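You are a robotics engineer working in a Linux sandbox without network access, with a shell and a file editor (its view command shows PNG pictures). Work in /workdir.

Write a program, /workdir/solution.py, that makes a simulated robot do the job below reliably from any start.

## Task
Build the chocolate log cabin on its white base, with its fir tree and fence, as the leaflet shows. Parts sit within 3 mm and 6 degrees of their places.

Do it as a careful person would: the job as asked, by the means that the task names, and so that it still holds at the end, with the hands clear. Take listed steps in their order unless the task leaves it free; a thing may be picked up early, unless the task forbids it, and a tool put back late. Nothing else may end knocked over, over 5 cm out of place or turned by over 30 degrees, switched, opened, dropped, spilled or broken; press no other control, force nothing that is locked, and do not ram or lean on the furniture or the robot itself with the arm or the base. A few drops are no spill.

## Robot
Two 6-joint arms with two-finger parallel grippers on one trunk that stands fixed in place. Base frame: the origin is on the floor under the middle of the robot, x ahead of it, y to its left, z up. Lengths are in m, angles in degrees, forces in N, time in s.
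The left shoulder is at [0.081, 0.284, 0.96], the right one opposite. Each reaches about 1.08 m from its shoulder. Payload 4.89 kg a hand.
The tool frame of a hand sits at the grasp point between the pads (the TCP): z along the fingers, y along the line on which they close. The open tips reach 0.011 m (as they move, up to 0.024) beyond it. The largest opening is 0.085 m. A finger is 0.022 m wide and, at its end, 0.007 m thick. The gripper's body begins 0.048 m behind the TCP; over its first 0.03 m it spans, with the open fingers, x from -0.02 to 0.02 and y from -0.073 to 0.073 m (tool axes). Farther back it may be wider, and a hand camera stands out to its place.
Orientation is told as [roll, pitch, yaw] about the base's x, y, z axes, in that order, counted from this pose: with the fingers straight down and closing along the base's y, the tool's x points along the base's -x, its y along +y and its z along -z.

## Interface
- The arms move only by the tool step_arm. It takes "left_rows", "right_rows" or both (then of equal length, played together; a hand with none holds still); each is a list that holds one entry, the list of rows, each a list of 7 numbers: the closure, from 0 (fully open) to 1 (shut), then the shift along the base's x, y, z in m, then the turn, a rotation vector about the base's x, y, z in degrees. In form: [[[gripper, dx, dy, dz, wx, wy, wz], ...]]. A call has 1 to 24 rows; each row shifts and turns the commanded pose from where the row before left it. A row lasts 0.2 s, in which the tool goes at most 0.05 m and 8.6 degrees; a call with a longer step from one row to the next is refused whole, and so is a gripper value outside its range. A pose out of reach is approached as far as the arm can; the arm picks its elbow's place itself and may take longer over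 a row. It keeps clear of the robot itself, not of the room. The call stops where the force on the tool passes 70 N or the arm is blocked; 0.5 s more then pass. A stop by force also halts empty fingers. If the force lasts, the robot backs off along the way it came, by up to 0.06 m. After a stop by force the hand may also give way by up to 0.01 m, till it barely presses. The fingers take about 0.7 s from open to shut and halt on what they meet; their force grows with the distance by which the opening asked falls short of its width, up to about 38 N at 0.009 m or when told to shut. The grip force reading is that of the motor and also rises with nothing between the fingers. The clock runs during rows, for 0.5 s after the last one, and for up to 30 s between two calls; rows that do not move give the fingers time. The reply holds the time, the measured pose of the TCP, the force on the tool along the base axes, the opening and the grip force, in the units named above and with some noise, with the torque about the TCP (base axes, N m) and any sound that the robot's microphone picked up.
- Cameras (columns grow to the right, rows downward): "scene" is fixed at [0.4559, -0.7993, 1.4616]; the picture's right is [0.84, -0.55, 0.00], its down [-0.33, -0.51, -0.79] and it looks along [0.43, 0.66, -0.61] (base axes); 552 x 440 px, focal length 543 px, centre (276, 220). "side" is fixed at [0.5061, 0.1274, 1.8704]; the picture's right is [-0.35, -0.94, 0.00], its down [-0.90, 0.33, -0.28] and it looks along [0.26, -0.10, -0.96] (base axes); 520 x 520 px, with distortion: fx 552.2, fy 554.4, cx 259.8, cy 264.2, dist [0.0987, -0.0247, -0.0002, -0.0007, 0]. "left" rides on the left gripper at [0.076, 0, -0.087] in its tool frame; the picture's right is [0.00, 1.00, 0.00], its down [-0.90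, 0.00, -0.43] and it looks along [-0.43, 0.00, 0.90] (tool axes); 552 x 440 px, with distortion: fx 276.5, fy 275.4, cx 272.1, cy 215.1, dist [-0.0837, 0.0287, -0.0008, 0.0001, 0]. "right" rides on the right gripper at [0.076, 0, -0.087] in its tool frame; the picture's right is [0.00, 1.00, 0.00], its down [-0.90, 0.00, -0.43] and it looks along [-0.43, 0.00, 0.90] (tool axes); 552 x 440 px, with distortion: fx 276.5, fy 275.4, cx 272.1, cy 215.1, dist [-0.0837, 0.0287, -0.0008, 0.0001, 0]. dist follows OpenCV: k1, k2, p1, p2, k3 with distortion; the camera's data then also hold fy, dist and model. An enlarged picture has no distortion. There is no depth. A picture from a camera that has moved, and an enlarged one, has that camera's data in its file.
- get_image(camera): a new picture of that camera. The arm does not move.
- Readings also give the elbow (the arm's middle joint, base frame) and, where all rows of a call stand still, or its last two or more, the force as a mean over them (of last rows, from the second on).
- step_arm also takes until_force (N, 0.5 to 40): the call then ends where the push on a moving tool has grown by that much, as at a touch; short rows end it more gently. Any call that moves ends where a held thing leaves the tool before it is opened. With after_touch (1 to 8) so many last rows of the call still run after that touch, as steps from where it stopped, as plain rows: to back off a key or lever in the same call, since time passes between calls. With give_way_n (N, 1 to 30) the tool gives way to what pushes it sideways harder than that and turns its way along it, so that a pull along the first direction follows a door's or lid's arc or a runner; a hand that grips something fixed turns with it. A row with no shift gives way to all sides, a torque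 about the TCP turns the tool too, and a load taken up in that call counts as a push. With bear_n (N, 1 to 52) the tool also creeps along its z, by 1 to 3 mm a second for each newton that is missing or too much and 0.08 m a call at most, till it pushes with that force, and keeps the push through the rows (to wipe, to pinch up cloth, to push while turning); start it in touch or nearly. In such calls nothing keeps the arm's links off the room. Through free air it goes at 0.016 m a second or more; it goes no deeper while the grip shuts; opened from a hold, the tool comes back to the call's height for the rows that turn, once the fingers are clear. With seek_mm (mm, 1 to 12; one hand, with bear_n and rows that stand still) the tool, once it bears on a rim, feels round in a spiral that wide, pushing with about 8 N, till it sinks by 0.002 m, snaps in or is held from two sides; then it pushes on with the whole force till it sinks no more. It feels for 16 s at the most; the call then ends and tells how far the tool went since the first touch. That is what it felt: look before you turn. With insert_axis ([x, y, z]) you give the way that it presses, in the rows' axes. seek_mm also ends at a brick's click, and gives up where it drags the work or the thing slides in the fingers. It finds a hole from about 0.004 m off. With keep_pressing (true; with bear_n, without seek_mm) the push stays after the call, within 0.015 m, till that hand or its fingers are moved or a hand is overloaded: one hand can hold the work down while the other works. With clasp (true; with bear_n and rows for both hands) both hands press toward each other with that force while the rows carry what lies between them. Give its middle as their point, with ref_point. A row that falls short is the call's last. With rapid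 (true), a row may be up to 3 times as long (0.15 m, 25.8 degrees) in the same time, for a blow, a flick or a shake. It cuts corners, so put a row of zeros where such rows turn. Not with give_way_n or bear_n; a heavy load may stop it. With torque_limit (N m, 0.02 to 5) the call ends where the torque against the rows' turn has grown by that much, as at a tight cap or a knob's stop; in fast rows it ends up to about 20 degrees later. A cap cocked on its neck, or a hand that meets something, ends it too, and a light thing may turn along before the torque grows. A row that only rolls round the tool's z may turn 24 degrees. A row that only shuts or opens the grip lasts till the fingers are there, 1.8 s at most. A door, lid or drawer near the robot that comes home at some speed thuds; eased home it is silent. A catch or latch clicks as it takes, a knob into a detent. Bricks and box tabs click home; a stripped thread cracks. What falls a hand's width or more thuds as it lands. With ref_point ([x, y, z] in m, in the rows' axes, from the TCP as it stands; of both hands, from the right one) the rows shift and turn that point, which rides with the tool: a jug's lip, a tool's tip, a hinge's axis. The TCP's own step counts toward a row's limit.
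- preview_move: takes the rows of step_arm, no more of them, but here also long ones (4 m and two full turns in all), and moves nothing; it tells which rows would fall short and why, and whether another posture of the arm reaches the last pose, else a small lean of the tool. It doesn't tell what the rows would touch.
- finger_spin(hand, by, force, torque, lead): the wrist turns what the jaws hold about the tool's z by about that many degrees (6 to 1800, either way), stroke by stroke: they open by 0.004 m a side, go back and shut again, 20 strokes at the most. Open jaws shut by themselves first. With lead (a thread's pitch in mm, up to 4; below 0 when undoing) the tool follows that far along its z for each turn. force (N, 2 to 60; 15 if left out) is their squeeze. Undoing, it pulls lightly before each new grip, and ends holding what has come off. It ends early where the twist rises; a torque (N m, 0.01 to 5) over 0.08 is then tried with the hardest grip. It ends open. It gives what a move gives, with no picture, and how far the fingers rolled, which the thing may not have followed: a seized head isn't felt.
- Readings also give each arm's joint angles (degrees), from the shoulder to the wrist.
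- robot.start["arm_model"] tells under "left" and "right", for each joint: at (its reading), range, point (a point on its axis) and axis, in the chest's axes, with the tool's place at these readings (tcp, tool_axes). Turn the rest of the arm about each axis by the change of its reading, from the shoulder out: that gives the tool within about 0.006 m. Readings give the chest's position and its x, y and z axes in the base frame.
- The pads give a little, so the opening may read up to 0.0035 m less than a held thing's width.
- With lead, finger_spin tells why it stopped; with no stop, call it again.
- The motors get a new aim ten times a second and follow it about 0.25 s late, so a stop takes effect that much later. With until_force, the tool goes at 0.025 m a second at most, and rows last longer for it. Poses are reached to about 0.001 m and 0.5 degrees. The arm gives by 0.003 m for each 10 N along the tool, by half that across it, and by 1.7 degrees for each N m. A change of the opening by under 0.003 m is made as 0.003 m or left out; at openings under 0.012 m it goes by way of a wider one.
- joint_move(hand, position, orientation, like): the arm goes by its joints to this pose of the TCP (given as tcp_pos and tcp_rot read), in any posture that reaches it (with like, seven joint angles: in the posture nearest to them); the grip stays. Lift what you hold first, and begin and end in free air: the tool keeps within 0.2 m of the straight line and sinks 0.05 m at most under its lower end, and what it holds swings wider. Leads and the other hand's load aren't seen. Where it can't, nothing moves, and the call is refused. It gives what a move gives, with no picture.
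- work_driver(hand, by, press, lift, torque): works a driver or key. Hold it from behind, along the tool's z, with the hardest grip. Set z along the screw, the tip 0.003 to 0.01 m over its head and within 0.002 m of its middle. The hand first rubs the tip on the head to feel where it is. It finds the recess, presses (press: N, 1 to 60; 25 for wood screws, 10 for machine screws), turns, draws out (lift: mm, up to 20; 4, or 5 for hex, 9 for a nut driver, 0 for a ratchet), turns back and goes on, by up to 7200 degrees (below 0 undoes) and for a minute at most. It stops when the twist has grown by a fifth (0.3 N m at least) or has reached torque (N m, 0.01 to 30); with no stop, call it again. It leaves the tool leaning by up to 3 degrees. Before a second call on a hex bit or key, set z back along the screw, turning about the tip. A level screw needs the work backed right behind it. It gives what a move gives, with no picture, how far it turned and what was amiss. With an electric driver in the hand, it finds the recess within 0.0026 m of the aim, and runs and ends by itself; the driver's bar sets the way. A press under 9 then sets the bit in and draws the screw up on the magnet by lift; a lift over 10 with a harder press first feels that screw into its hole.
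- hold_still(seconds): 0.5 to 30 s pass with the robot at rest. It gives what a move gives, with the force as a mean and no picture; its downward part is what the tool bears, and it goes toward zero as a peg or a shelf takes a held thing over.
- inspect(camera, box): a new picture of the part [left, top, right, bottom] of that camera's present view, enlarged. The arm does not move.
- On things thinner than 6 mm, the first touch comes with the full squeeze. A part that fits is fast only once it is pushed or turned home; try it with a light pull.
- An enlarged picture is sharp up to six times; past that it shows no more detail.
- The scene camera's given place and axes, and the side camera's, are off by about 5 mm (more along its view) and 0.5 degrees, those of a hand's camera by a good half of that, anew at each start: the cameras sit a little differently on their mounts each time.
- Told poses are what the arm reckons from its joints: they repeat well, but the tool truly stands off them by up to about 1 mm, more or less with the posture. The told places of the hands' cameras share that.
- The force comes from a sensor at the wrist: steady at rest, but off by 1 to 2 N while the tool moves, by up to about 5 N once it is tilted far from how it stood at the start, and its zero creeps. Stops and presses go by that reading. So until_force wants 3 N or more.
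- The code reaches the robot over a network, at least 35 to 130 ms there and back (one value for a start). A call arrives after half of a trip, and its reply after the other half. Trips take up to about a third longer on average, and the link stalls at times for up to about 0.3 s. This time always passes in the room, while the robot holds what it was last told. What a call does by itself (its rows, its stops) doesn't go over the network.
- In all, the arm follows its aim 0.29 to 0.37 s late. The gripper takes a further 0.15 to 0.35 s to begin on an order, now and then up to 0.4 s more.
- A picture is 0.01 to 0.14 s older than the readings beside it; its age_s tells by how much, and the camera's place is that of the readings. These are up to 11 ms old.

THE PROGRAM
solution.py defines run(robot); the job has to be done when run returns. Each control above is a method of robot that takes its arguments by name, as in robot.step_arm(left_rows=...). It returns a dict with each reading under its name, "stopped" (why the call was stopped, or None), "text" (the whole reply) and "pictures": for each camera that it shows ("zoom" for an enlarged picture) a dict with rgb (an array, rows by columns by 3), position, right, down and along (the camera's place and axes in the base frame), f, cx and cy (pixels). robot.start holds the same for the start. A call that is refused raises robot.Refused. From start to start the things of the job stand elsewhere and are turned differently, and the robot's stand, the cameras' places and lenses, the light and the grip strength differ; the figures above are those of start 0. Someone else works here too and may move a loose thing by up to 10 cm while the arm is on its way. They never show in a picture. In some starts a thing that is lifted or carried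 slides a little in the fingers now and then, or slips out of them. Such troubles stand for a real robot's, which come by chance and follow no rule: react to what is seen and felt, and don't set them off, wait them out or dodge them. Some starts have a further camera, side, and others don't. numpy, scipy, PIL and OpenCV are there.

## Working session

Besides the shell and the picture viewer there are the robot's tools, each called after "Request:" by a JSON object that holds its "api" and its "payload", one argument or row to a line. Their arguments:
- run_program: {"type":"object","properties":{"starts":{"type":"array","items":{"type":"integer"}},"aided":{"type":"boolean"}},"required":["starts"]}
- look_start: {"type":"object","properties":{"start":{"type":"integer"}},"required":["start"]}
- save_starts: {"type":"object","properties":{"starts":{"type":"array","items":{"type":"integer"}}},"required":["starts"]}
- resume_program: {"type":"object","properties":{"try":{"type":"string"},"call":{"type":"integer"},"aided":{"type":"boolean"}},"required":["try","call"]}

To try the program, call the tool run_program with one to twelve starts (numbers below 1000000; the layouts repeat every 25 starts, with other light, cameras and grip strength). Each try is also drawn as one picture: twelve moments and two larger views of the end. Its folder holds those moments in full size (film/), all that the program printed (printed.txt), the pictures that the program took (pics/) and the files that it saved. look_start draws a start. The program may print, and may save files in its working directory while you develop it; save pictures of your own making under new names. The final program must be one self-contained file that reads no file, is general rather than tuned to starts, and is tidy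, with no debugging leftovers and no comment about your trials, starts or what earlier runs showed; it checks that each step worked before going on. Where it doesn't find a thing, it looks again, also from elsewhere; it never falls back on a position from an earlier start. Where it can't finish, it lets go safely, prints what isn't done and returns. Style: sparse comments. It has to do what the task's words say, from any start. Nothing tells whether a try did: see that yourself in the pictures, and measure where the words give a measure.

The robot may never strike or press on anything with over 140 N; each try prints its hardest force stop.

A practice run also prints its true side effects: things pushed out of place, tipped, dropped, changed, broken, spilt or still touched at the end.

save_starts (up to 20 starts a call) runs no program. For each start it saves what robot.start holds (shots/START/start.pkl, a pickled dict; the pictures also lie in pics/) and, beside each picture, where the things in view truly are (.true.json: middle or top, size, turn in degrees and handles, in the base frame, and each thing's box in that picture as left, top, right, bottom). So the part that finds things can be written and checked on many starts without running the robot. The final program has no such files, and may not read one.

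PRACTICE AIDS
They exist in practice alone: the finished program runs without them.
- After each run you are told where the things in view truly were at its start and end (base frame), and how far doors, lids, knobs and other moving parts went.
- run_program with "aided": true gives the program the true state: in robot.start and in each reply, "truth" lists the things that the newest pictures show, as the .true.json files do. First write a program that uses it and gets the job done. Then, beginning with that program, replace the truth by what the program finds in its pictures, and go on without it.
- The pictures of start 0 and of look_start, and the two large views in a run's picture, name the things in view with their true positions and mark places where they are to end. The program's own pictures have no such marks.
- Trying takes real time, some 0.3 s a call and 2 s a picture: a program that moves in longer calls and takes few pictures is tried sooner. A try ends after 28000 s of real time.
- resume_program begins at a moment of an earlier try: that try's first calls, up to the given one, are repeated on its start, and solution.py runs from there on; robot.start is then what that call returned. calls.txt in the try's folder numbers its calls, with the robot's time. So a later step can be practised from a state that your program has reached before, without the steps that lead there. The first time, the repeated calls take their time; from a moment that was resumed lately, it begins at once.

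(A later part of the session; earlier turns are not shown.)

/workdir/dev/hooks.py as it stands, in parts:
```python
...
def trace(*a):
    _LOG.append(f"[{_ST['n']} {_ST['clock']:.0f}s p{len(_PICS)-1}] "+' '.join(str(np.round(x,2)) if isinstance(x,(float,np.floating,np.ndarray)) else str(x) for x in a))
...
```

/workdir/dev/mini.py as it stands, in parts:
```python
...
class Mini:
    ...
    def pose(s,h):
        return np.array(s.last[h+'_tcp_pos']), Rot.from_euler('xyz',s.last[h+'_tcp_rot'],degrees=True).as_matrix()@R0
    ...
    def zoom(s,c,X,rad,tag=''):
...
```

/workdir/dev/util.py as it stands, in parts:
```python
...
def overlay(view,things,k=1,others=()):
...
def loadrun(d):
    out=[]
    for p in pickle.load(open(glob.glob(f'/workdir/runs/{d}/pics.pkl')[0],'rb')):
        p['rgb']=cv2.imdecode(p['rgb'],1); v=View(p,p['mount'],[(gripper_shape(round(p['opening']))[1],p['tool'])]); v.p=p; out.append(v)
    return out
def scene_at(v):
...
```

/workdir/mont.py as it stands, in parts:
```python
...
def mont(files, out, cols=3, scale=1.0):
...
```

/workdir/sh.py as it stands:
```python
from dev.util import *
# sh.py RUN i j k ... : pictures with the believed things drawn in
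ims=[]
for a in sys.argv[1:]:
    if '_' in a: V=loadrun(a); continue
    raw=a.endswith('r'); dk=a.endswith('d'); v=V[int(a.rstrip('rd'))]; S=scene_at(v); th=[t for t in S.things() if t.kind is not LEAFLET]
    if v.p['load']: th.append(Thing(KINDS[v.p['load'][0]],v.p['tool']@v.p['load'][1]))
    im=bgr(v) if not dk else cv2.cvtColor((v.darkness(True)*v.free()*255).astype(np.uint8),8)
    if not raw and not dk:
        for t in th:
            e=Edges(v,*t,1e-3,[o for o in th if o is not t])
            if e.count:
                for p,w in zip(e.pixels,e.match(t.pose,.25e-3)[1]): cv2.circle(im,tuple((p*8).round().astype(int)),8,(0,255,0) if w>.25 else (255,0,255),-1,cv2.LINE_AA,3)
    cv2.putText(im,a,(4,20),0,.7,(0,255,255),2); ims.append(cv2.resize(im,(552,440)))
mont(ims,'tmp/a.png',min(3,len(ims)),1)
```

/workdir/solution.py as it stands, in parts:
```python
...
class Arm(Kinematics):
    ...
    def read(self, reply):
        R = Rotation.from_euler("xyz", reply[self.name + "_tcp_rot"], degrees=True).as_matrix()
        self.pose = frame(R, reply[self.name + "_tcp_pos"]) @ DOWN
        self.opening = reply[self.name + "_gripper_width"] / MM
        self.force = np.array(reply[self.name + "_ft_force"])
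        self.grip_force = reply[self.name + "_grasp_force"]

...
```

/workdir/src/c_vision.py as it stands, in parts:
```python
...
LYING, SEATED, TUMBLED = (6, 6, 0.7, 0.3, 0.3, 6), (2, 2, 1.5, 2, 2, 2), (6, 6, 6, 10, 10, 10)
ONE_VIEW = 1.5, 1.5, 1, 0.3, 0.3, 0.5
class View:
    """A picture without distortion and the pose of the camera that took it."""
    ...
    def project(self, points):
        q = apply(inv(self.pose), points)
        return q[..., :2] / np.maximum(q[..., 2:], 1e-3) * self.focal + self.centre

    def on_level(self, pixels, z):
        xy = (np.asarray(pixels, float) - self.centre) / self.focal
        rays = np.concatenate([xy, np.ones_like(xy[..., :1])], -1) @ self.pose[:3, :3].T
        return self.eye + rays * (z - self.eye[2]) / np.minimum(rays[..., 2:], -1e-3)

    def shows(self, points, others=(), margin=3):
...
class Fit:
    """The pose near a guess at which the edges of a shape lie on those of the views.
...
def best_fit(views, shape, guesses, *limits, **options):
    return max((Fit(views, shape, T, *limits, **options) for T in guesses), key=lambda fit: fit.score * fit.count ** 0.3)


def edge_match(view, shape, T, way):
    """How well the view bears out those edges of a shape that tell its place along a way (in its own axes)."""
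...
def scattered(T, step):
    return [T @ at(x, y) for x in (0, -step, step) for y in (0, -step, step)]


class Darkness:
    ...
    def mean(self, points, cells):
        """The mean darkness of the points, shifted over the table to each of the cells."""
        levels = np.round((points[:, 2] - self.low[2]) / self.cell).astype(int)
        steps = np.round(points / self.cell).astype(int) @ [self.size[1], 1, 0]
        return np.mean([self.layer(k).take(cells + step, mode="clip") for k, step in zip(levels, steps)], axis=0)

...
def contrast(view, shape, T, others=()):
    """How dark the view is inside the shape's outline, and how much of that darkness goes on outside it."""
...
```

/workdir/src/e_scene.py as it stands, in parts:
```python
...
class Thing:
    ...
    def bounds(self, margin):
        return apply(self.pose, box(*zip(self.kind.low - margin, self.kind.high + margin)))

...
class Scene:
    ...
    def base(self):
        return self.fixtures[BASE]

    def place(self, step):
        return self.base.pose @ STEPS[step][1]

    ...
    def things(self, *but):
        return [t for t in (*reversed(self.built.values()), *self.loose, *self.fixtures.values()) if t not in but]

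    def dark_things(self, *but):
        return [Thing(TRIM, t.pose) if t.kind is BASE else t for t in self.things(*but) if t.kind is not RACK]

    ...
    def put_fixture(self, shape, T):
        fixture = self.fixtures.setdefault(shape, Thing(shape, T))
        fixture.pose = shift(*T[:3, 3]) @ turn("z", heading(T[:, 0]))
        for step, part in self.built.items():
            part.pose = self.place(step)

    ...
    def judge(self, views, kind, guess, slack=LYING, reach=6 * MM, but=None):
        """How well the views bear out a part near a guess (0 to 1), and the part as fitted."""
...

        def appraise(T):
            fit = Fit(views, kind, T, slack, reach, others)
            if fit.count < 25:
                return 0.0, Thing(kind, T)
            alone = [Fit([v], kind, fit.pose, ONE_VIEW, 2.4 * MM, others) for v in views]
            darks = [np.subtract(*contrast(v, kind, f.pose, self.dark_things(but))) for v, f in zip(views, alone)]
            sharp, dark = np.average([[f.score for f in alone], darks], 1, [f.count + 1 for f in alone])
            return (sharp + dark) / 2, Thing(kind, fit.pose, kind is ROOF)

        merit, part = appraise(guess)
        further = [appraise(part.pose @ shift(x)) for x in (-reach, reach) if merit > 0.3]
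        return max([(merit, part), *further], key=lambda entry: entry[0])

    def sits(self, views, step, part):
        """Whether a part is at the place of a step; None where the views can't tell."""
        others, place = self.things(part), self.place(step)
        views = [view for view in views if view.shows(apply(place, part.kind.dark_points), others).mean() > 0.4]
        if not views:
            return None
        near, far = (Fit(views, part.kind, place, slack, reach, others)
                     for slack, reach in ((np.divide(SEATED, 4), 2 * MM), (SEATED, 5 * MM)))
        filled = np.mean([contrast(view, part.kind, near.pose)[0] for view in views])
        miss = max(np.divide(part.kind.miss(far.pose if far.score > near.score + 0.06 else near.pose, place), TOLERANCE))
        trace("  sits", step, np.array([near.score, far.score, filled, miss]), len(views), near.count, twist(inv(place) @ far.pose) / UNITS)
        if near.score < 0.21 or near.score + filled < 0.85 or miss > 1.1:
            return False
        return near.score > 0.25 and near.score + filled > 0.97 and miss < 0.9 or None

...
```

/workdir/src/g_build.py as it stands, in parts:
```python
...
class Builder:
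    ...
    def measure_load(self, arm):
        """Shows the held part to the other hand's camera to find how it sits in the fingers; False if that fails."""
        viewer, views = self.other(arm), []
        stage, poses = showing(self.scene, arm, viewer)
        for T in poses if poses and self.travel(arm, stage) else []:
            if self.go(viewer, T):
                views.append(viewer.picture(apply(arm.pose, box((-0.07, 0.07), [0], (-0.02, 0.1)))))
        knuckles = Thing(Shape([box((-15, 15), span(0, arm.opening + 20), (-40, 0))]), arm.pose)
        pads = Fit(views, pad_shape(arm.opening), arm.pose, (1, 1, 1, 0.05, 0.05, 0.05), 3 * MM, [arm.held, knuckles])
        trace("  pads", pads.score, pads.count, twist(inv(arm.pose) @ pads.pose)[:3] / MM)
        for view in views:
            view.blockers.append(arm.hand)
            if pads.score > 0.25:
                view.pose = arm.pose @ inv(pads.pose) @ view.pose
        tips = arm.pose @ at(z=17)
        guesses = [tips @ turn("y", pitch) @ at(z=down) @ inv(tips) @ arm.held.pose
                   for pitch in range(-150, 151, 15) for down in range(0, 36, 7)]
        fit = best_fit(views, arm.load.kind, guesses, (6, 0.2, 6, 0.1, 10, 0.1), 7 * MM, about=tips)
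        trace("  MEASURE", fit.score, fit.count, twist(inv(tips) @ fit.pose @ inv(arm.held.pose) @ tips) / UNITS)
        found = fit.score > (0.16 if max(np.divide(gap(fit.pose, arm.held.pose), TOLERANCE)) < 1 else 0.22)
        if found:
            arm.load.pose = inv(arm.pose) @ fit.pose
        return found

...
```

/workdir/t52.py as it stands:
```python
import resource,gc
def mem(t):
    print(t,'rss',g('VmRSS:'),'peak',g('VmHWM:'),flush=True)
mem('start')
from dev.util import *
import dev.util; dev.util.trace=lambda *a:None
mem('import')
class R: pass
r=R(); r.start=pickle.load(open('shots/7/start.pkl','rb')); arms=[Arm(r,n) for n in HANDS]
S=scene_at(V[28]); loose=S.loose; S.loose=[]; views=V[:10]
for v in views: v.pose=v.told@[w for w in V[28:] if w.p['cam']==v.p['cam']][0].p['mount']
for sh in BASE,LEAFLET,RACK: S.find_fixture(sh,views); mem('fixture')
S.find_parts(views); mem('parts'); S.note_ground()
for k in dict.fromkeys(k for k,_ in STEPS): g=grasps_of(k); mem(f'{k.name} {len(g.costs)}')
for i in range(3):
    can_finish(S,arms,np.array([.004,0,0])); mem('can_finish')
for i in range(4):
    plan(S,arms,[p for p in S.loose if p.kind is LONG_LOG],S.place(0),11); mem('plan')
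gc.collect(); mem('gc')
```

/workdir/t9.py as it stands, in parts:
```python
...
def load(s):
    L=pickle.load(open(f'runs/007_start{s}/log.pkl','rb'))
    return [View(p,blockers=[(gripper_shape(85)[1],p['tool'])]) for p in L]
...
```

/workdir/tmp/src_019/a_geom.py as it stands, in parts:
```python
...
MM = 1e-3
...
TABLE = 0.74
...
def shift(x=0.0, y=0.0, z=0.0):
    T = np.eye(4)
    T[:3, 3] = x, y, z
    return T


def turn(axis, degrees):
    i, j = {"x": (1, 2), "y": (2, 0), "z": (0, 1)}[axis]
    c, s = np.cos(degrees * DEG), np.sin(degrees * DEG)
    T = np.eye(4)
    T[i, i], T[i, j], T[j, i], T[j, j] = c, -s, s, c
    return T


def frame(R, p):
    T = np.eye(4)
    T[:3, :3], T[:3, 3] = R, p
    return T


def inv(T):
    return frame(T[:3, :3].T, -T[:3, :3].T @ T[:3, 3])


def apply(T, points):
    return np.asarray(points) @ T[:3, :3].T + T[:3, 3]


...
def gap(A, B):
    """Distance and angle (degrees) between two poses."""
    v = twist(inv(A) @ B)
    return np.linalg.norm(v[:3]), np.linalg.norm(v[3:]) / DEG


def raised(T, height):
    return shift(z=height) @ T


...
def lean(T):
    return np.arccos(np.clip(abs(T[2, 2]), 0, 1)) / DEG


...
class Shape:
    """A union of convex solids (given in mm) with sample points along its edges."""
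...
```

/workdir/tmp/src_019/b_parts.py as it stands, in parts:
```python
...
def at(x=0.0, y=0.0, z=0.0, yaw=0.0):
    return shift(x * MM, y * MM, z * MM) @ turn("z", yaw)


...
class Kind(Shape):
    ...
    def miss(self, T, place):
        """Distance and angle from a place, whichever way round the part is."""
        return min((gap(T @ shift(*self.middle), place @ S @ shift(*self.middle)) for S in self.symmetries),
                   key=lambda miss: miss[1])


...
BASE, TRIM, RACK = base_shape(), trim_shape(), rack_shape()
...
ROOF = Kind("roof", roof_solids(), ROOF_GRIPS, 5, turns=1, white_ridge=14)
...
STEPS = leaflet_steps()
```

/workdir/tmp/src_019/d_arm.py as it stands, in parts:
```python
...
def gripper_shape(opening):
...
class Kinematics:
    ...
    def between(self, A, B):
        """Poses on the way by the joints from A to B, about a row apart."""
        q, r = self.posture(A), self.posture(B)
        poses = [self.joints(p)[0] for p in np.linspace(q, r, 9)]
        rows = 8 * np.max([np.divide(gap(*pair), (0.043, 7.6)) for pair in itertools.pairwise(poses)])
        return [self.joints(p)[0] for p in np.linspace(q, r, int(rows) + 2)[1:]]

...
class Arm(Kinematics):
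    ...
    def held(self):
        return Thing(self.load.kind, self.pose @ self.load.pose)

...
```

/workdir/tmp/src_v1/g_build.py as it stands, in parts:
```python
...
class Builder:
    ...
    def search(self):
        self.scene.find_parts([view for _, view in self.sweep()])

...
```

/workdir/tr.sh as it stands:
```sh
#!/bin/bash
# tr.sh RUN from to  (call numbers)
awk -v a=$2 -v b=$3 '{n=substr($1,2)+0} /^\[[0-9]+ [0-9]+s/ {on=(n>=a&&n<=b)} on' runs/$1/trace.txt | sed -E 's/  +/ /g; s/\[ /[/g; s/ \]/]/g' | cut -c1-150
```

```bash
cd /workdir && ./tr.sh 020_start49 455 500 | cut -c1-170 | head -40; echo; ./tr.sh 020_start49 293 308 | cut -c1-170| head; echo;  ./tr.sh 020_start36 277 292 | cut -c1-170| head; echo; ./tr.sh 020_start42 405 420 | cut -c1-170| head -6;  grep -E "gable" runs/020_start42/trace.txt | head -5 | cut -c1-120
```

```text
[455 768s p144] above [-0.75 -0.55 16. -0.07 0.39 0.01] [-0.7 0.6 -0.4]
[456 771s p144] touch [-0.37 0.52 2.64 -0.36 -0.01 -0.04] [-0.5 0.5 0.8]
[458 772s p145] load 0.0 0.42 0.11 8.1
[459 772s p146] fixture 0.72 242 [0.08 -0.6 0.24 0.01 -0. -0.02]
[463 778s p146] above [-0.06 0.13 15.32 0.03 -0.31 0.05] [-0.2 0.7 -0.2]
[464 780s p146] touch [-0.1 -0.01 2.64 0.23 0.19 -0.02] [-0.6 0.7 1.]
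[466 782s p147] load 0.5 0.46 0.13 8.1
[471 795s p149] pads 0.45 194 [-0.1 0.35 1.22]
[471 795s p149] MEASURE 0.16 448 [4.71 0.31 11.93 -0.05 34.06 0.03]
[473 802s p149] LAY DOWN [718.9 -225.1 910.]
[476 811s p149] SETBACK [719.8 -224.8 857.4]
[488 836s p154] fixture 0.6 2681 [0.04 -0.31 0.06 -0.06 -0.09 -0.02]
[488 836s p154] fixture 0.62 1870 [-1.19 -0.01 -1.66 0.45 -0.09 -0.09]
[488 836s p154] found upper tree half 0.72 [710.09 -224.41 777.8] 0.04 [0. 0. 1.]
[494 851s p157] study upper tree half [77.1] [710.12 -224.49 777.77] [-0. 0. 1.]
[494 851s p157] MOVE upper tree half right 14.21 0 0.0 [710.12 -224.49 777.77] to [794.43 -67.46 772.28] [0. 0. 1.] 9.0 7.85
[497 860s p158] refit 0.8 [0.29 0.17 0.24 0.04 -0.08 0.01]
[498 864s p158] down [0.2 -0.4 0.14 -0.01 0.11 -0.] [-0.8 -0.4 0.]
[499 864s p159] refit 0.86 [-0.05 -0.37 0.19 -0.03 -0.11 -0.11]

[295 476s p95] fixture 0.67 950 [-0.22 0.06 -0.29 -0.01 0.08 -0.01]
[295 476s p95] sits 10 [0.29 0.41 0.9 1.14] 1 284 [0.27 0.91 -3.35 0.77 -0.46 0.42]
[295 476s p95] SETBACK [760.69 82.92 838.11]
[307 500s p100] fixture 0.63 3566 [0.01 -0.1 0.12 0.11 0.08 0.02]
[307 500s p100] fixture 0.48 536 [-1.38 -0.58 0.14 0.09 -0.21 0.01]
[307 500s p100] sits 10 [0.34 0.34 0.91 0.61] 5 1372 [-1.58 0.6 -1.01 0.09 0.08 0.2]
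[307 500s p100] MOVE gable left 8.62 0 0.0 [1042.73 400.66 763.15] to [770.11 -6.58 824.18] [0. 0. 1.] 18.0 11.85

[279 489s p87] fixture 0.52 707 [-0.22 0.15 -0.41 0.02 -0.01 0.06]
[279 489s p87] sits 9 [0.44 0.46 0.49 0.19] 1 331 [1.23 -0.28 0.54 -1.77 -0.58 0.15]
[279 489s p87] SETBACK [719.34 -137.3 815.29]
[292 520s p92] fixture 0.67 4273 [-0.68 0.08 0.51 -0.05 -0.07 -0.09]
[292 520s p92] fixture 0.55 405 [-3.52 -1.25 -0.05 0.05 -0.05 -0.26]
[292 520s p92] sits 9 [0.44 0.45 0.88 0.19] 5 1866 [0.46 -0.18 -0.44 -1.08 0.05 0.19]
[292 520s p92] sits 8 [0.41 0.41 0.92 0.33] 5 1819 [0.03 0.11 -1.14 0.71 0.03 0.06]
[292 520s p92] MOVE gable left 7.25 0 0.0 [972.84 390.82 763.33] to [744.96 -186.69 824.8] [0. 0. 1.] 9.0 11.85

[405 740s p123] touch [-0.11 0.02 -0.33 -0.1 -0.13 0.44] [1.2 -0.4 0.6]
[407 743s p123] SETBACK [806.55 -166.26 825.53]
[419 770s p128] fixture 0.69 4142 [-0.34 0.08 -0.5 0.03 -0.01 -0.07]
[419 770s p128] fixture 0.51 536 [-1.12 -1.18 0.28 0.14 -0.22 0.21]
[419 770s p128] sits 10 [0.43 0.43 0.91 0.65] 5 1404 [-1.76 -0.39 -0.95 -0.09 0.05 -0.08]
[419 770s p128] MOVE gable right 10.65 0 0.0 [770. 275. 765.02] to [806.28 -166.08 825.03] [0. 0. 1.] 27.0 11.85
[61 94s p27] found gable 0.69 [758.42 406.95 764.74] 82.84 [-0.   -0.01  1.  ]
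[311 548s p93] MOVE gable left 6.32 0 0.0 [758.42 406.95 764.74] to [ 722.77 -132.86  825.33] [0. 0. 1.] 0.0 11.85
[347 620s p104] SEARCH ['gable']
[370 654s p114] found gable 0.67 [1036.42  290.74  762.93] 32.81 [ 0. -0.  1.]
[370 654s p114] MOVE gable left 15.15 0 0.0 [1036.42  290.74  762.93] to [ 806.55 -166.26  825.53] [0. 0. 1.] 45.0 11.85
```

```bash
cd /workdir && ./tr.sh 020_start49 425 455 | cut -c1-170 | head -30; sed -i "s/V=V\[:30\]+\[\[w for w in V\[28:\] if w.p\['cam'\]=='right'\]\[0\]\]/V=V[:30]+[[w for w in V[28:] if w.p['cam']==h][0] for h in HANDS]/" t52.py;  OMP_NUM_THREADS=1 python t52.py | tr '\n' ';'; OMP_NUM_THREADS=1 python sh.py 020_start49 141 142 148
```

```text
[426 712s p135] shut 0.25 20.6 [0. 0.1 0.] [0.39 -0. -0.03 0. -0.13 -0.]
[429 719s p136] load 7.5 0.46 0.17 8.1
[430 719s p137] fixture 0.8 541 [-0.25 -0.09 0.28 -0.01 0.01 0.]
[431 721s p137] above [-0.29 -0.17 63.65 -0.06 0.19 -0.15] [0.1 0. -0.1]
[432 725s p137] touch [0.13 0. 22.19 -0.06 0.09 -0.15] [0. 0.2 1.6]
[434 728s p138] load 0.0 0.48 0.13 8.1
[435 728s p139] fixture 0.8 545 [-0. -0.08 -0.07 -0.01 0.01 -0.01]
[439 734s p139] above [-0.54 -0.79 63.94 0.03 -0.11 -0.33] [-0.3 0. -0.1]
[440 738s p139] touch [-0.88 -0.25 22.14 0.03 -0.11 -0.33] [0.1 -0.3 1.4]
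[442 740s p140] load -1.0 0.46 0.18 8.1
[447 752s p142] pads 0.45 196 [-0.03 1.4 0.86]
[447 752s p142] MEASURE 0.15 447 [5.48 -0.24 12.42 0.03 33.33 -0.01]
[450 762s p143] load 0.0 0.45 0.12 8.1
[451 762s p144] fixture 0.71 237 [2.63 -0.55 1.05 0.01 -0.02 0.25]
[455 768s p144] above [-0.75 -0.55 16. -0.07 0.39 0.01] [-0.7 0.6 -0.4]
start rss 10 peak 10;import rss 107 peak 111;loaded 32 rss 286 peak 286;fixture rss 301 peak 331;fixture rss 299 peak 333;fixture rss 299 peak 334;parts rss 307 peak 334;long log 187918 rss 331 peak 334;short log 194014 rss 355 peak 355;gable 53508 rss 361 peak 361;door 90172 rss 375 peak 375;roof 59774 rss 397 peak 399;chimney 103704 rss 410 peak 410;lower tree half 73236 rss 413 peak 413;upper tree half 54532 rss 421 peak 421;fence 20232 rss 424 peak 424;can_finish rss 436 peak 436;can_finish rss 436 peak 436;can_finish rss 436 peak 436;plan rss 438 peak 480;plan rss 438 peak 480;plan rss 438 peak 480;plan rss 438 peak 480;gc rss 438 peak 480;
```

View /workdir/tmp/a.png

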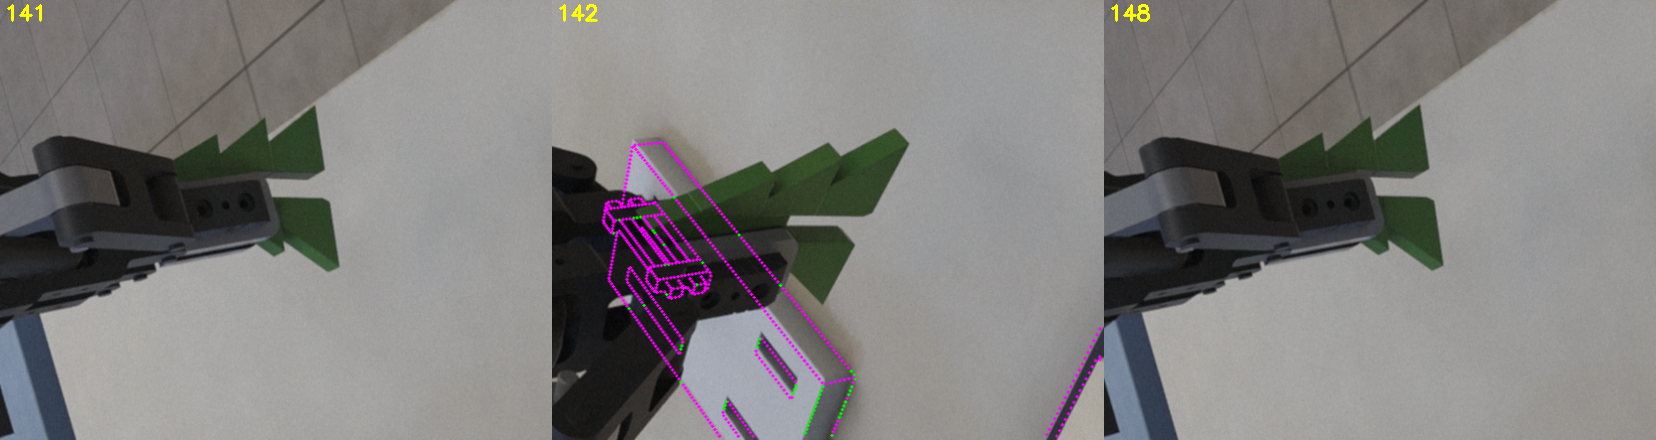

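```bash
cd /workdir && ./tr.sh 020_start49 415 426 | cut -c1-170 | tail -6; cat > t53.py <<'EOF'
from dev.util import *
V=loadrun('020_start49'); v=V[136]; k=KINDS[v.p['load'][0]]; T=v.p['tool']@v.p['load'][1]
print(v.p['load'][1]*[1,1,1,1000])
S=np.arange(-6,20,.5)*MM
for i in 136,138,143:
    w=V[i]; Ti=w.p['tool']@v.p['load'][1]
    print(i,(np.array([edge_match(w,k,raised(Ti,-s),Ti[2,:3]) for s in S])*100).round().astype(int))
ims=[overlay(v,[(k,T)]),overlay(v,[(k,raised(T,-.0075))])]
ims.append(overlay(V[135],[(k,[P for n,P,b in V[135].p['things'] if n==k.name][0])]))
mont(ims,'tmp/a.png',3,1)
EOF
OMP_NUM_THREADS=1 python t53.py
```

```text
[418 695s p133] sits 15 [0.61 0.62 0.99 0.11] 1 118 [0.11 -0.41 1.05 -0.08 0.5 0.2]
[418 695s p133] MOVE upper tree half right 14.26 0 0.0 [891.32 -365.94 782.91] to [794.97 -67.61 772.01] [0. 0. 1.] 9.0 7.85
[421 703s p134] refit 0.73 [8.92 -1.61 0.72 -0.75 -0.02 0.55]
[422 707s p134] down [0.32 0.06 0.09 -0.02 -0.1 -0.01] [-0.1 -0.2 0.2]
[423 707s p135] refit 0.52 [0.98 -0.11 -0.02 -0.02 -0.04 1.07]
[426 712s p135] shut 0.25 20.6 [0. 0.1 0.] [0.39 -0. -0.03 0. -0.13 -0.]
[[   0.99    0.      0.15   13.22]
 [   0.     -1.      0.      0.  ]
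 [   0.15   -0.     -0.99   55.29]
 [   0.      0.      0.   1000.  ]]
136 [ 8  8  9 10 10 11 10 10  8  8  7  6  6  7  7  6  6  5  4  6  6  9 18 28 36 46 47 49 43 39 38 28 23 16  9  8  7  6  6  5  5  6  6  5  5  5  4  3  3  3  4  4]
138 [12 12 12  9  8  8  8  9  9 10 10  8  7  6  6  6  8 10 11 10  9 14 23 35 43 48 49 45 39 38 31 25 18 12  9  7  6  6  6  6  7  6  6  6  5  6  5  6  6  7  7  6]
143 [13 15 15 12 10  8  6  7  6  5  5  6  7  7  7  8  9  9  9 10 11 19 29 41 48 47 50 44 41 38 32 21 17 12  9  8  7  6  6  6  7  7  7  6  5  5  6  6  6  6  7  7]
```

View /workdir/tmp/a.png

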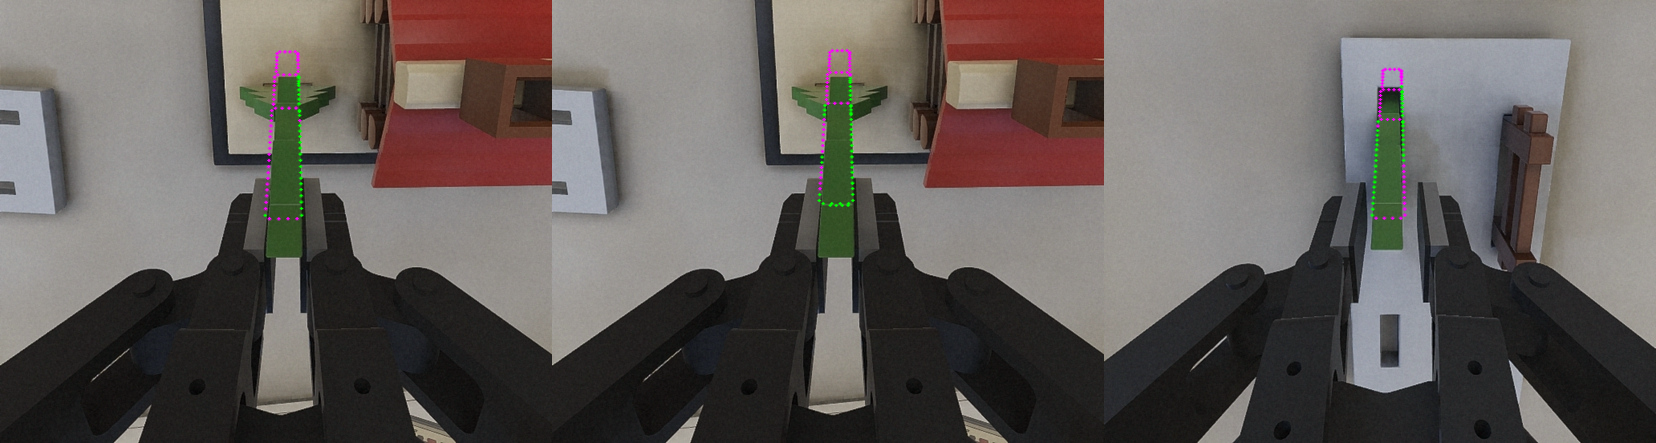

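```bash
cd /workdir && cat > t54.py <<'EOF'
import glob,re,collections,numpy as np
D=collections.defaultdict(list)
for f in sorted(glob.glob('runs/01[4-9]*/trace.txt')+glob.glob('runs/02*/trace.txt')):
    k=None
    for l in open(f):
        m=re.search(r'MOVE (.*?) (left|right)',l)
        if m: k=m[1]; n=0; tot=np.zeros(6)
        m=re.search(r' p(\d+)\]   refit (\S+) \[(.*)\]',l)
        if m and k:
            v=np.array(m[3].split(),float); n+=1
            if float(m[2])>.38:
                D[k,n].append(v)
                if np.abs(v[:3]).max()>3: print(f.split('/')[1],m[1],k,n,m[2],v)
for k,v in sorted(D.items()):
    if k[1]<3: print(k,len(v),np.round(np.sqrt((np.array(v)**2).mean(0)),2))
EOF
python t54.py
```

```text
014_start1 37 long log 1 0.7 [ 3.04  1.66 -1.28 -0.35 -0.34 -0.02]
014_start1 104 long log 1 0.64 [-1.55  3.38  1.83  0.01  0.15  0.12]
014_start17 91 long log 1 0.65 [ 6.93  0.44 -2.35  0.02  0.01  0.12]
017_start21 109 long log 1 0.5 [-3.35 -0.11 -0.35 -0.09  0.16 -0.1 ]
017_start21 112 long log 1 0.63 [ 4.9   0.54  0.33 -0.09  0.22  0.15]
018_start17 89 long log 1 0.65 [ 1.84 -2.5  -3.63 -0.07  0.26 -0.21]
020_start26 109 roof 1 0.59 [ 5.13  0.28  0.49 -0.05 -0.02  0.01]
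020_start26 110 roof 2 0.53 [-5.57  0.28  0.2  -0.   -0.01 -0.01]
020_start32 62 long log 1 0.66 [-3.12 -1.02  2.83 -0.05 -0.13  0.03]
020_start37 70 short log 1 0.7 [-3.45  1.02  0.92 -0.33 -0.09  0.08]
020_start42 129 gable 1 0.7 [-7.93 -0.84 -1.09  0.07  0.21  0.25]
020_start43 85 long log 1 0.66 [ 3.47 -0.12 -0.56 -0.01  0.2   0.38]
020_start43 91 gable 1 0.54 [ 5.32 -0.12 -1.24  0.03 -0.46  2.06]
020_start45 97 gable 1 0.57 [14.36  0.51 -0.27  0.22 -0.04  0.27]
020_start48 118 gable 1 0.67 [-3.18 -0.55 -1.33 -0.12  0.1   0.06]
020_start49 134 upper tree half 1 0.73 [ 8.92 -1.61  0.72 -0.75 -0.02  0.55]
('chimney', 1) 36 [0.67 0.56 0.79 0.08 0.09 0.64]
('chimney', 2) 36 [0.18 0.21 0.26 0.05 0.08 0.04]
('door', 1) 45 [0.6  0.61 0.79 0.3  0.4  1.22]
('door', 2) 45 [0.19 0.4  0.21 0.09 0.09 1.32]
('fence', 1) 36 [0.92 0.49 0.73 0.16 0.07 0.16]
('fence', 2) 36 [0.92 0.22 0.24 0.13 0.07 0.1 ]
('gable', 1) 114 [1.83 0.63 0.75 0.24 0.15 0.34]
('gable', 2) 114 [0.62 0.3  0.45 0.23 0.14 0.24]
('long log', 1) 268 [1.03 0.63 0.89 0.14 0.25 0.15]
('long log', 2) 258 [0.63 0.18 0.44 0.1  0.13 0.07]
('lower tree half', 1) 35 [0.64 0.57 0.66 0.11 0.12 0.35]
('lower tree half', 2) 35 [0.18 0.18 0.33 0.08 0.13 0.14]
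('roof', 1) 41 [1.12 0.24 0.31 0.1  0.12 0.05]
('roof', 2) 41 [1.3  0.2  0.2  0.04 0.1  0.02]
('short log', 1) 171 [0.76 0.44 0.68 0.14 0.27 0.12]
('short log', 2) 168 [0.46 0.17 0.32 0.09 0.11 0.05]
('upper tree half', 1) 40 [1.48 0.56 0.39 0.21 0.08 0.82]
('upper tree half', 2) 40 [0.71 0.31 0.34 0.16 0.07 0.5 ]
```

```bash
cd /workdir && cat > t55.py <<'EOF'
from dev.util import *
import dev.util; dev.util.trace=lambda *a:None
ims=[]
for r,i,name in ('020_start26',109,'roof'),('020_start42',129,'gable'),('020_start43',91,'gable'),('020_start45',97,'gable'),('020_start49',134,'upper tree half'),('020_start37',70,'short log'):
    V=loadrun(r); v=V[i]; S=scene_at(v); p=min((t for t in S.loose if t.kind.name==name),key=lambda t:np.linalg.norm(t.middle-v.p['tool'][:3,3]))
    k=p.kind; others=S.things(p); out=[]
    for x in 0,-6,6,-12,12:
        f=Fit([v],k,p.pose@at(x),LYING,6*MM,others); a=Fit([v],k,f.pose,ONE_VIEW,2.4*MM,others); c=contrast(v,k,a.pose,S.dark_things(p))
        out.append(f'x{(inv(p.pose)@f.pose)[0,3]*1000:.1f} s{a.score:.2f} c{c[0]:.2f}-{c[1]:.2f} e{edge_match(v,k,a.pose,(1,0,0)):.2f}')
    tr=[x['centre'] for x in (v.p['truth'] or []) if 'centre' in x]; t=min(tr,key=lambda c:np.linalg.norm(c-p.middle)) if tr else p.middle
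    print(r,name,'true',(apply(inv(p.pose),t)-k.middle)*1000,out)
    ims.append(overlay(v,[p])); del V
mont(ims,'tmp/a.png',3,.8)
EOF
OMP_NUM_THREADS=1 python t55.py
```

```text
020_start26 roof true [ 0.24  1.02 -0.49] ['x-0.3 s0.65 c0.79-0.26 e0.70', 'x-0.3 s0.65 c0.79-0.26 e0.70', 'x5.1 s0.47 c0.79-0.07 e0.09', 'x-10.7 s0.43 c0.78-0.55 e0.05', 'x13.0 s0.50 c0.75-0.15 e0.12']
020_start42 gable true [-8.   -1.   -2.02] ['x-1.2 s0.33 c0.86-0.32 e0.17', 'x-7.8 s0.49 c0.92-0.01 e0.51', 'x0.6 s0.32 c0.85-0.37 e0.13', 'x-7.8 s0.49 c0.91-0.01 e0.51', 'x7.5 s0.27 c0.82-0.39 e0.15']
020_start43 gable true [ 4.15 -0.86 -0.09] ['x5.0 s0.55 c0.58-0.03 e0.59', 'x-1.7 s0.41 c0.52-0.06 e0.15', 'x5.0 s0.55 c0.58-0.03 e0.59', 'x-9.3 s0.28 c0.45-0.20 e0.05', 'x11.5 s0.45 c0.53-0.14 e0.16']
020_start45 gable true [13.87  1.   -0.41] ['x5.1 s0.29 c0.78-0.12 e0.18', 'x-8.5 s0.25 c0.62-0.32 e0.07', 'x7.6 s0.29 c0.80-0.13 e0.14', 'x-10.1 s0.25 c0.60-0.33 e0.08', 'x14.4 s0.43 c0.86-0.14 e0.58']
020_start49 upper tree half true [-363.74 -106.11    4.3 ] ['x0.3 s0.52 c0.92-0.01 e0.58', 'x-3.8 s0.37 c0.89-0.06 e0.37', 'x8.8 s0.56 c0.88-0.06 e0.47', 'x-8.9 s0.29 c0.79-0.23 e0.20', 'x8.8 s0.56 c0.88-0.06 e0.47']
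020_start37 short log true [-2.96  0.59  1.36] ['x-3.7 s0.50 c0.90-0.00 e0.45', 'x-3.7 s0.49 c0.90-0.00 e0.46', 'x5.0 s0.36 c0.83-0.04 e0.15', 'x-12.6 s0.37 c0.83-0.33 e0.15', 'x12.9 s0.29 c0.74-0.26 e0.07']
```

View /workdir/tmp/a.png

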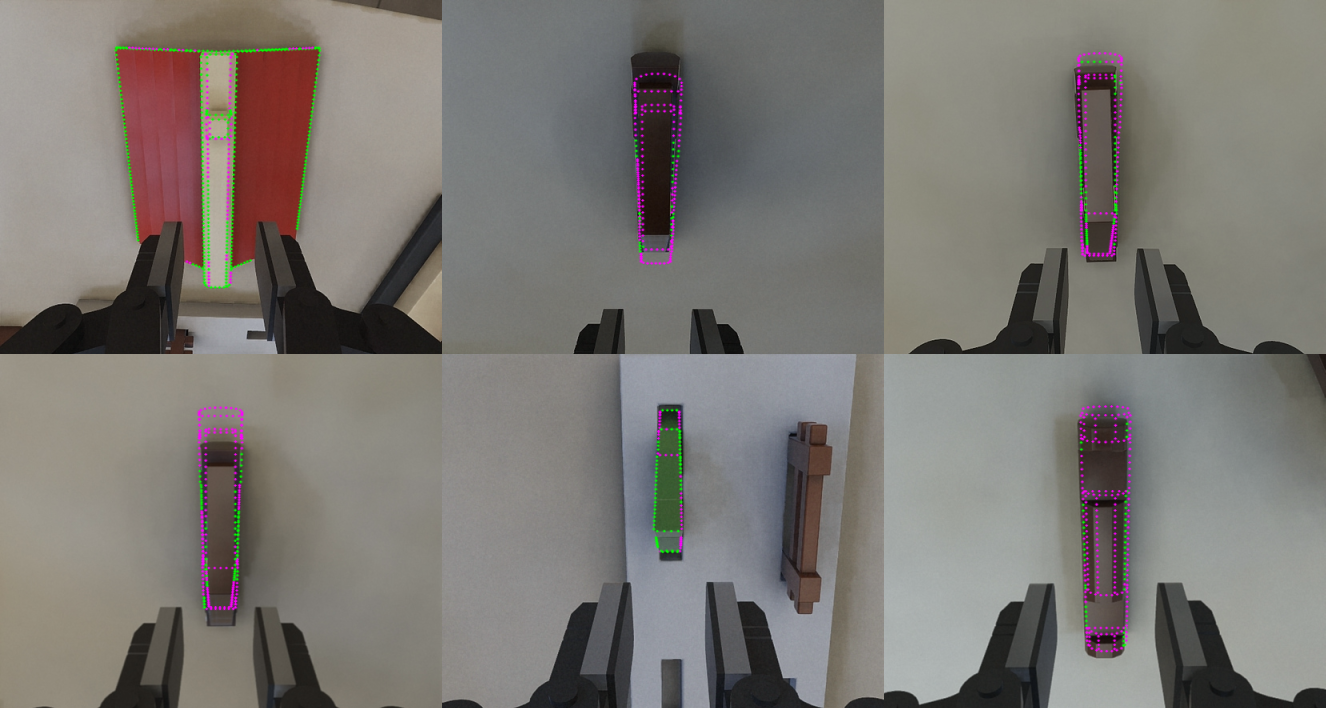

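```bash
cd /workdir && cat > tmp/e13.py <<'EOF'
import sys; sys.path.insert(0,'/workdir')
from dev.ed import *
between('''        def appraise(T):''','''    def sits(self''','''        def appraise(T):
            fit = Fit(views, kind, T, slack, reach, others)
            if fit.count < 25:
                return -1.0, 0.0, T
            alone = [(v, Fit([v], kind, fit.pose, ONE_VIEW, 2.4 * MM, others)) for v in views]
            marks = [(f.score, np.subtract(*contrast(v, kind, f.pose, self.dark_things(but))),
                      edge_match(v, kind, f.pose, (1, 0, 0))) for v, f in alone]
            sharp, dark, ends = np.average(marks, 0, [f.count + 1 for _, f in alone])
            return sharp + dark + ends - 8 * gap(fit.pose, guess)[0], (sharp + dark) / 2, fit.pose

        _, merit, pose = first = appraise(guess)
        further = [appraise(pose @ shift(x)) for x in (-reach, reach) if merit > 0.3]
        _, merit, pose = max([first, *further], key=lambda entry: entry[0])
        return merit, Thing(kind, pose, kind is ROOF)

''')
sub('''        guesses = [tips @ turn("y", pitch) @ at(z=down) @ inv(tips) @ arm.held.pose
                   for pitch in range(-150, 151, 15) for down in range(0, 36, 7)]
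''','''        slips = ([turn("y", pitch) @ at(z=down) for pitch in range(-150, 151, 15) for down in range(0, 36, 7)]
                 + [at(x, 0, z) for x in (-9, 0, 9) for z in (-9, 0, 9)])
        guesses = [tips @ slip @ inv(tips) @ arm.held.pose for slip in slips]
''')
EOF
python tmp/e13.py; cat > t56.py <<'EOF'
from dev.util import *
import dev.util,re; dev.util.trace=lambda *a:None
E=[]
for r in sys.argv[1:]:
    P=pickle.load(open(f'runs/{r}/pics.pkl','rb')); k=None
    for l in open(f'runs/{r}/trace.txt'):
        m=re.search(r'MOVE (.*?) (left|right)',l)
        if m: k=m[1]; n=0
        m=re.search(r' p(\d+)\]   refit (\S+) \[(.*)\]',l)
        if not (m and k): continue
        n+=1
        if n>1 or float(m[2])<.38: continue
        p=dict(P[int(m[1])]); p['rgb']=cv2.imdecode(p['rgb'],1); v=View(p,p['mount'],[(gripper_shape(round(p['opening']))[1],p['tool'])]); v.p=p
        S=scene_at(v); t=min((t for t in S.loose if t.kind.name==k),key=lambda t:np.linalg.norm(t.middle-(p['tool']@at(z=70))[:3,3]))
        merit,seen=S.judge([v],*t,but=t); d=(inv(t.pose)@seen.pose)[:3,3]*1000; old=np.array(m[3].split(),float)[:3]
        tr=[x['centre'] for x in (p['truth'] or []) if 'centre' in x]; e=min((apply(inv(seen.pose),c)-t.kind.middle for c in tr),key=np.linalg.norm)*1000 if tr else np.zeros(3)
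        if np.linalg.norm(e)>25: e=d*(abs(d)>2.5)
        E.append(e[:2])
        if abs(e[:2]).max()>2.5 or abs(d-old).max()>2: print(r,m[1],k,round(merit,2),d,old,'err',e)
print(len(E),np.sqrt((np.array(E)**2).mean(0)))
EOF
R=($(ls runs | grep -E "^0(18|19|20)_" | grep -v 020_start34)); (OMP_NUM_THREADS=1 python t56.py ${R[@]:0:12} > tmp/o1.txt &  OMP_NUM_THREADS=1 python t56.py ${R[@]:12} > tmp/o2.txt; wait); cat tmp/o1.txt tmp/o2.txt
```

```text
018_start17 123 long log 0.65 [-0.33  0.21 -0.1 ] [ 2.19  0.56 -0.07] err [0.19 0.13 0.19]
018_start22 122 roof 0.72 [ 0.01  0.19 -0.02] [2.27 0.19 0.11] err [ 0.34 -0.48 -0.53]
019_start33 121 roof 0.75 [ 0.1   0.41 -0.22] [-2.25  0.41 -0.22] err [ 0.31  0.11 -0.56]
242 [0.55 0.44]
020_start26 109 roof 0.59 [-0.26  0.27  0.24] [5.13 0.28 0.49] err [ 0.47  0.73 -0.74]
020_start32 96 long log 0.68 [ 0.99  0.38 -0.85] [-1.34  0.38 -0.67] err [-0.52 -0.45  1.49]
020_start45 112 roof 0.5 [-0.25  0.28  0.01] [1.77 0.28 0.42] err [ 0.13 -0.67 -0.4 ]
020_start49 134 upper tree half 0.71 [ 0.32 -0.91  0.57] [ 8.92 -1.61  0.72] err [ 0. -0.  0.]
217 [0.52 0.42]
```

```bash
cd /workdir && cat chk.py; cat runs/020_start26/pics/$(ls runs/020_start26/pics | grep json | tail -1); ls runs/020_start26 runs/020_start26/film; cat > final.sh <<'EOF'
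#!/bin/bash
cat src/*.py | grep -v '^\s*trace(' > solution.py
python -c "import ast;ast.parse(open('solution.py').read())"
EOF
chmod +x final.sh; ./final.sh; awk 'length>120' solution.py | wc -l; awk 'length>130' solution.py | wc -l; python -m pyflakes solution.py 2>&1 | head; grep -n trace solution.py
```

```text
from dev.util import *
import dev.util
dev.util.trace=lambda *a:None
ims=[]
for r in sys.argv[1:]:
    V=loadrun(r)[-5:]; S=scene_at(V[-1]); out=[]
    for s in (12,13,14,15,16,17):
        if s not in S.built: out.append(f'{s}: MISSING'); continue
        p=S.built[s]; f=Fit(V,p.kind,p.pose,(2,2,2,3,3,3),3*MM,S.things(p)); d,a=p.kind.miss(f.pose,p.pose)
        out.append(f'{p.kind.name[:5]} {d/MM:.1f}mm {a:.1f}d ({f.score:.2f})')
    print(r,' | '.join(out))
    pts=np.vstack([Thing(STEPS[s][0],S.place(s)).bounds(.01) for s in (13,14,15,16,17)])
    v=max(V,key=lambda v:sum(v.shows(apply(S.place(s),STEPS[s][0].dark_points),[Thing(ROOF,S.place(13))]).mean() for s in (15,16,17))+lean(v.pose)/60)
    q=v.project(pts); c=(q.min(0)+q.max(0))/2; h=np.ptp(q,axis=0).max()/2
    im=cv2.warpAffine(bgr(v),np.array([[160/h,0,160-c[0]*160/h],[0,160/h,160-c[1]*160/h]]),(320,320),flags=cv2.INTER_CUBIC); cv2.putText(im,r,(4,16),0,.5,(0,255,255),1); ims.append(im)
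mont(ims,'tmp/a.png',min(5,len(ims)),1)
{"position": [0.6965, -0.2124, 1.0263], "right": [-0.3611, -0.7037, -0.6119], "down": [-0.8847, 0.4659, -0.0139], "along": [0.2949, 0.5364, -0.7908], "f": 356.9, "cx": 182.6, "cy": 295.0, "age_s": 0.043}runs/020_start26:
calls.txt
film
film.png
pics
pics.pkl
printed.txt
solution.py
trace.txt

runs/020_start26/film:
00_0s.png
01_24s.png
02_68s.png
03_94s.png
04_154s.png
05_201s.png
06_284s.png
07_353s.png
08_444s.png
09_549s.png
10_761s.png
11_862s.png
20
3
python3.13: No module named pyflakes
```

```bash
cd /workdir && cat > chk2.py <<'EOF'
from dev.util import *
import dev.util,json
dev.util.trace=lambda *a:None
ims=[]
for r in sys.argv[1:]:
    V=[View(dict(json.load(open(f[:-3]+'json')),rgb=cv2.imread(f)[...,::-1])) for f in sorted(glob.glob(f'runs/{r}/pics/*zoom.png'),key=lambda f:int(f.split('/')[-1].split('_')[0]))[-5:]]
    for v in V:
        cam=frame(Rotation.from_matrix(np.column_stack([[0,1,0],[-.9,0,-.43],[-.43,0,.9]])).as_matrix(),[.076,0,-.087]); v.blockers=[(gripper_shape(85)[1],v.pose@inv(cam))]
    S=Scene(); best=None
    eyes=np.array([v.on_level(v.size/2,TABLE+.04) for v in V]).mean(0)
    WH=Shape([s/MM for s in BASE.solids]+[apply(T,s)/MM for k,T in STEPS[13:15] for s in k.solids],step=5)
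    f=best_fit(V[1:4],WH,[shift(*eyes[:2],TABLE)@at(x,y)@turn('z',a) for a in range(0,360,6) for x,y in((0,0),(20,0),(-20,0))],LYING,10*MM)
    B=best_fit(V,WH,scattered(f.pose,10)+scattered(f.pose,20),(6,6,3,.3,.3,6),8*MM).pose
    S.put_fixture(BASE,B); S.built={s:Thing(STEPS[s][0],S.place(s)) for s in range(18)}; sc=[]
    for v in V:
        f=best_fit([v],BASE,scattered(S.base.pose,5),(5,5,5,.4,.4,.5),6*MM,others=S.things(S.base)); v.pose=S.base.pose@inv(f.pose)@v.pose; sc.append(f.score)
    out=[f'base {min(sc):.2f}']
    for s in (13,15,16,17):
        p=S.built[s]; f=Fit(V,p.kind,p.pose,(3,3,3,5,5,5),5*MM,S.things(p)); d,a=p.kind.miss(f.pose,p.pose)
        out.append(f'{p.kind.name[:5]} {d/MM:.1f}mm {a:.1f}d ({f.score:.2f})')
    print(r,' | '.join(out),flush=True)
    pts=np.vstack([Thing(STEPS[s][0],S.place(s)).bounds(.01) for s in (13,14,15,16,17)])
    v=max(V,key=lambda v:sum(v.shows(apply(S.place(s),STEPS[s][0].dark_points),[Thing(ROOF,S.place(13))]).mean() for s in (15,16,17))+lean(v.pose)/60)
    q=v.project(pts); c=(q.min(0)+q.max(0))/2; h=np.ptp(q,axis=0).max()/2
    im=cv2.warpAffine(bgr(v),np.array([[130/h,0,130-c[0]*130/h],[0,130/h,130-c[1]*130/h]]),(260,260),flags=cv2.INTER_CUBIC); cv2.putText(im,r,(4,16),0,.5,(0,255,255),1); ims.append(im)
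mont(ims,'tmp/a.png',min(6,len(ims)),1)
EOF
time OMP_NUM_THREADS=1 python chk2.py $(ls runs | grep ^020_ | grep -v start34)
```

```text
020_start26 base 0.61 | roof 0.7mm 0.1d (0.53) | lower 0.6mm 0.3d (0.50) | upper 0.6mm 0.2d (0.58) | fence 1.4mm 0.5d (0.58)
020_start27 base 0.63 | roof 0.3mm 0.2d (0.57) | lower 0.4mm 1.0d (0.48) | upper 0.7mm 0.6d (0.48) | fence 0.6mm 0.8d (0.49)
020_start29 base 0.58 | roof 1.5mm 0.2d (0.49) | lower 0.6mm 1.1d (0.44) | upper 1.2mm 0.9d (0.41) | fence 0.4mm 1.8d (0.46)
020_start32 base 0.39 | roof 1.6mm 1.1d (0.16) | lower 1.9mm 1.9d (0.17) | upper 3.3mm 3.1d (0.21) | fence 1.6mm 13.7d (0.09)
020_start36 base 0.57 | roof 0.3mm 0.5d (0.54) | lower 0.4mm 0.6d (0.48) | upper 0.9mm 0.2d (0.50) | fence 0.6mm 0.3d (0.52)
020_start37 base 0.60 | roof 0.5mm 0.2d (0.58) | lower 0.6mm 0.6d (0.44) | upper 0.8mm 0.2d (0.47) | fence 0.4mm 0.2d (0.48)
020_start42 base 0.18 | roof 0.9mm 2.2d (0.06) | lower 2.0mm 2.3d (0.04) | upper 1.3mm 0.9d (0.04) | fence 2.4mm 2.6d (0.04)
020_start43 base 0.26 | roof 3.9mm 1.8d (0.19) | lower 2.1mm 4.8d (0.11) | upper 2.1mm 5.3d (0.14) | fence 2.4mm 4.3d (0.16)
020_start45 base 0.53 | roof 0.5mm 0.3d (0.44) | lower 0.3mm 1.5d (0.40) | upper 0.5mm 0.9d (0.48) | fence 0.3mm 0.8d (0.43)
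020_start48 base 0.42 | roof 0.6mm 0.6d (0.30) | lower 3.7mm 4.2d (0.23) | upper 1.9mm 1.2d (0.26) | fence 0.6mm 0.7d (0.32)
020_start49 base 0.62 | roof 1.3mm 0.3d (0.55) | lower 0.5mm 0.4d (0.42) | upper 0.3mm 0.2d (0.45) | fence 0.7mm 0.3d (0.46)
real	2m44.684s
user	2m44.525s
sys	0m0.089s
```

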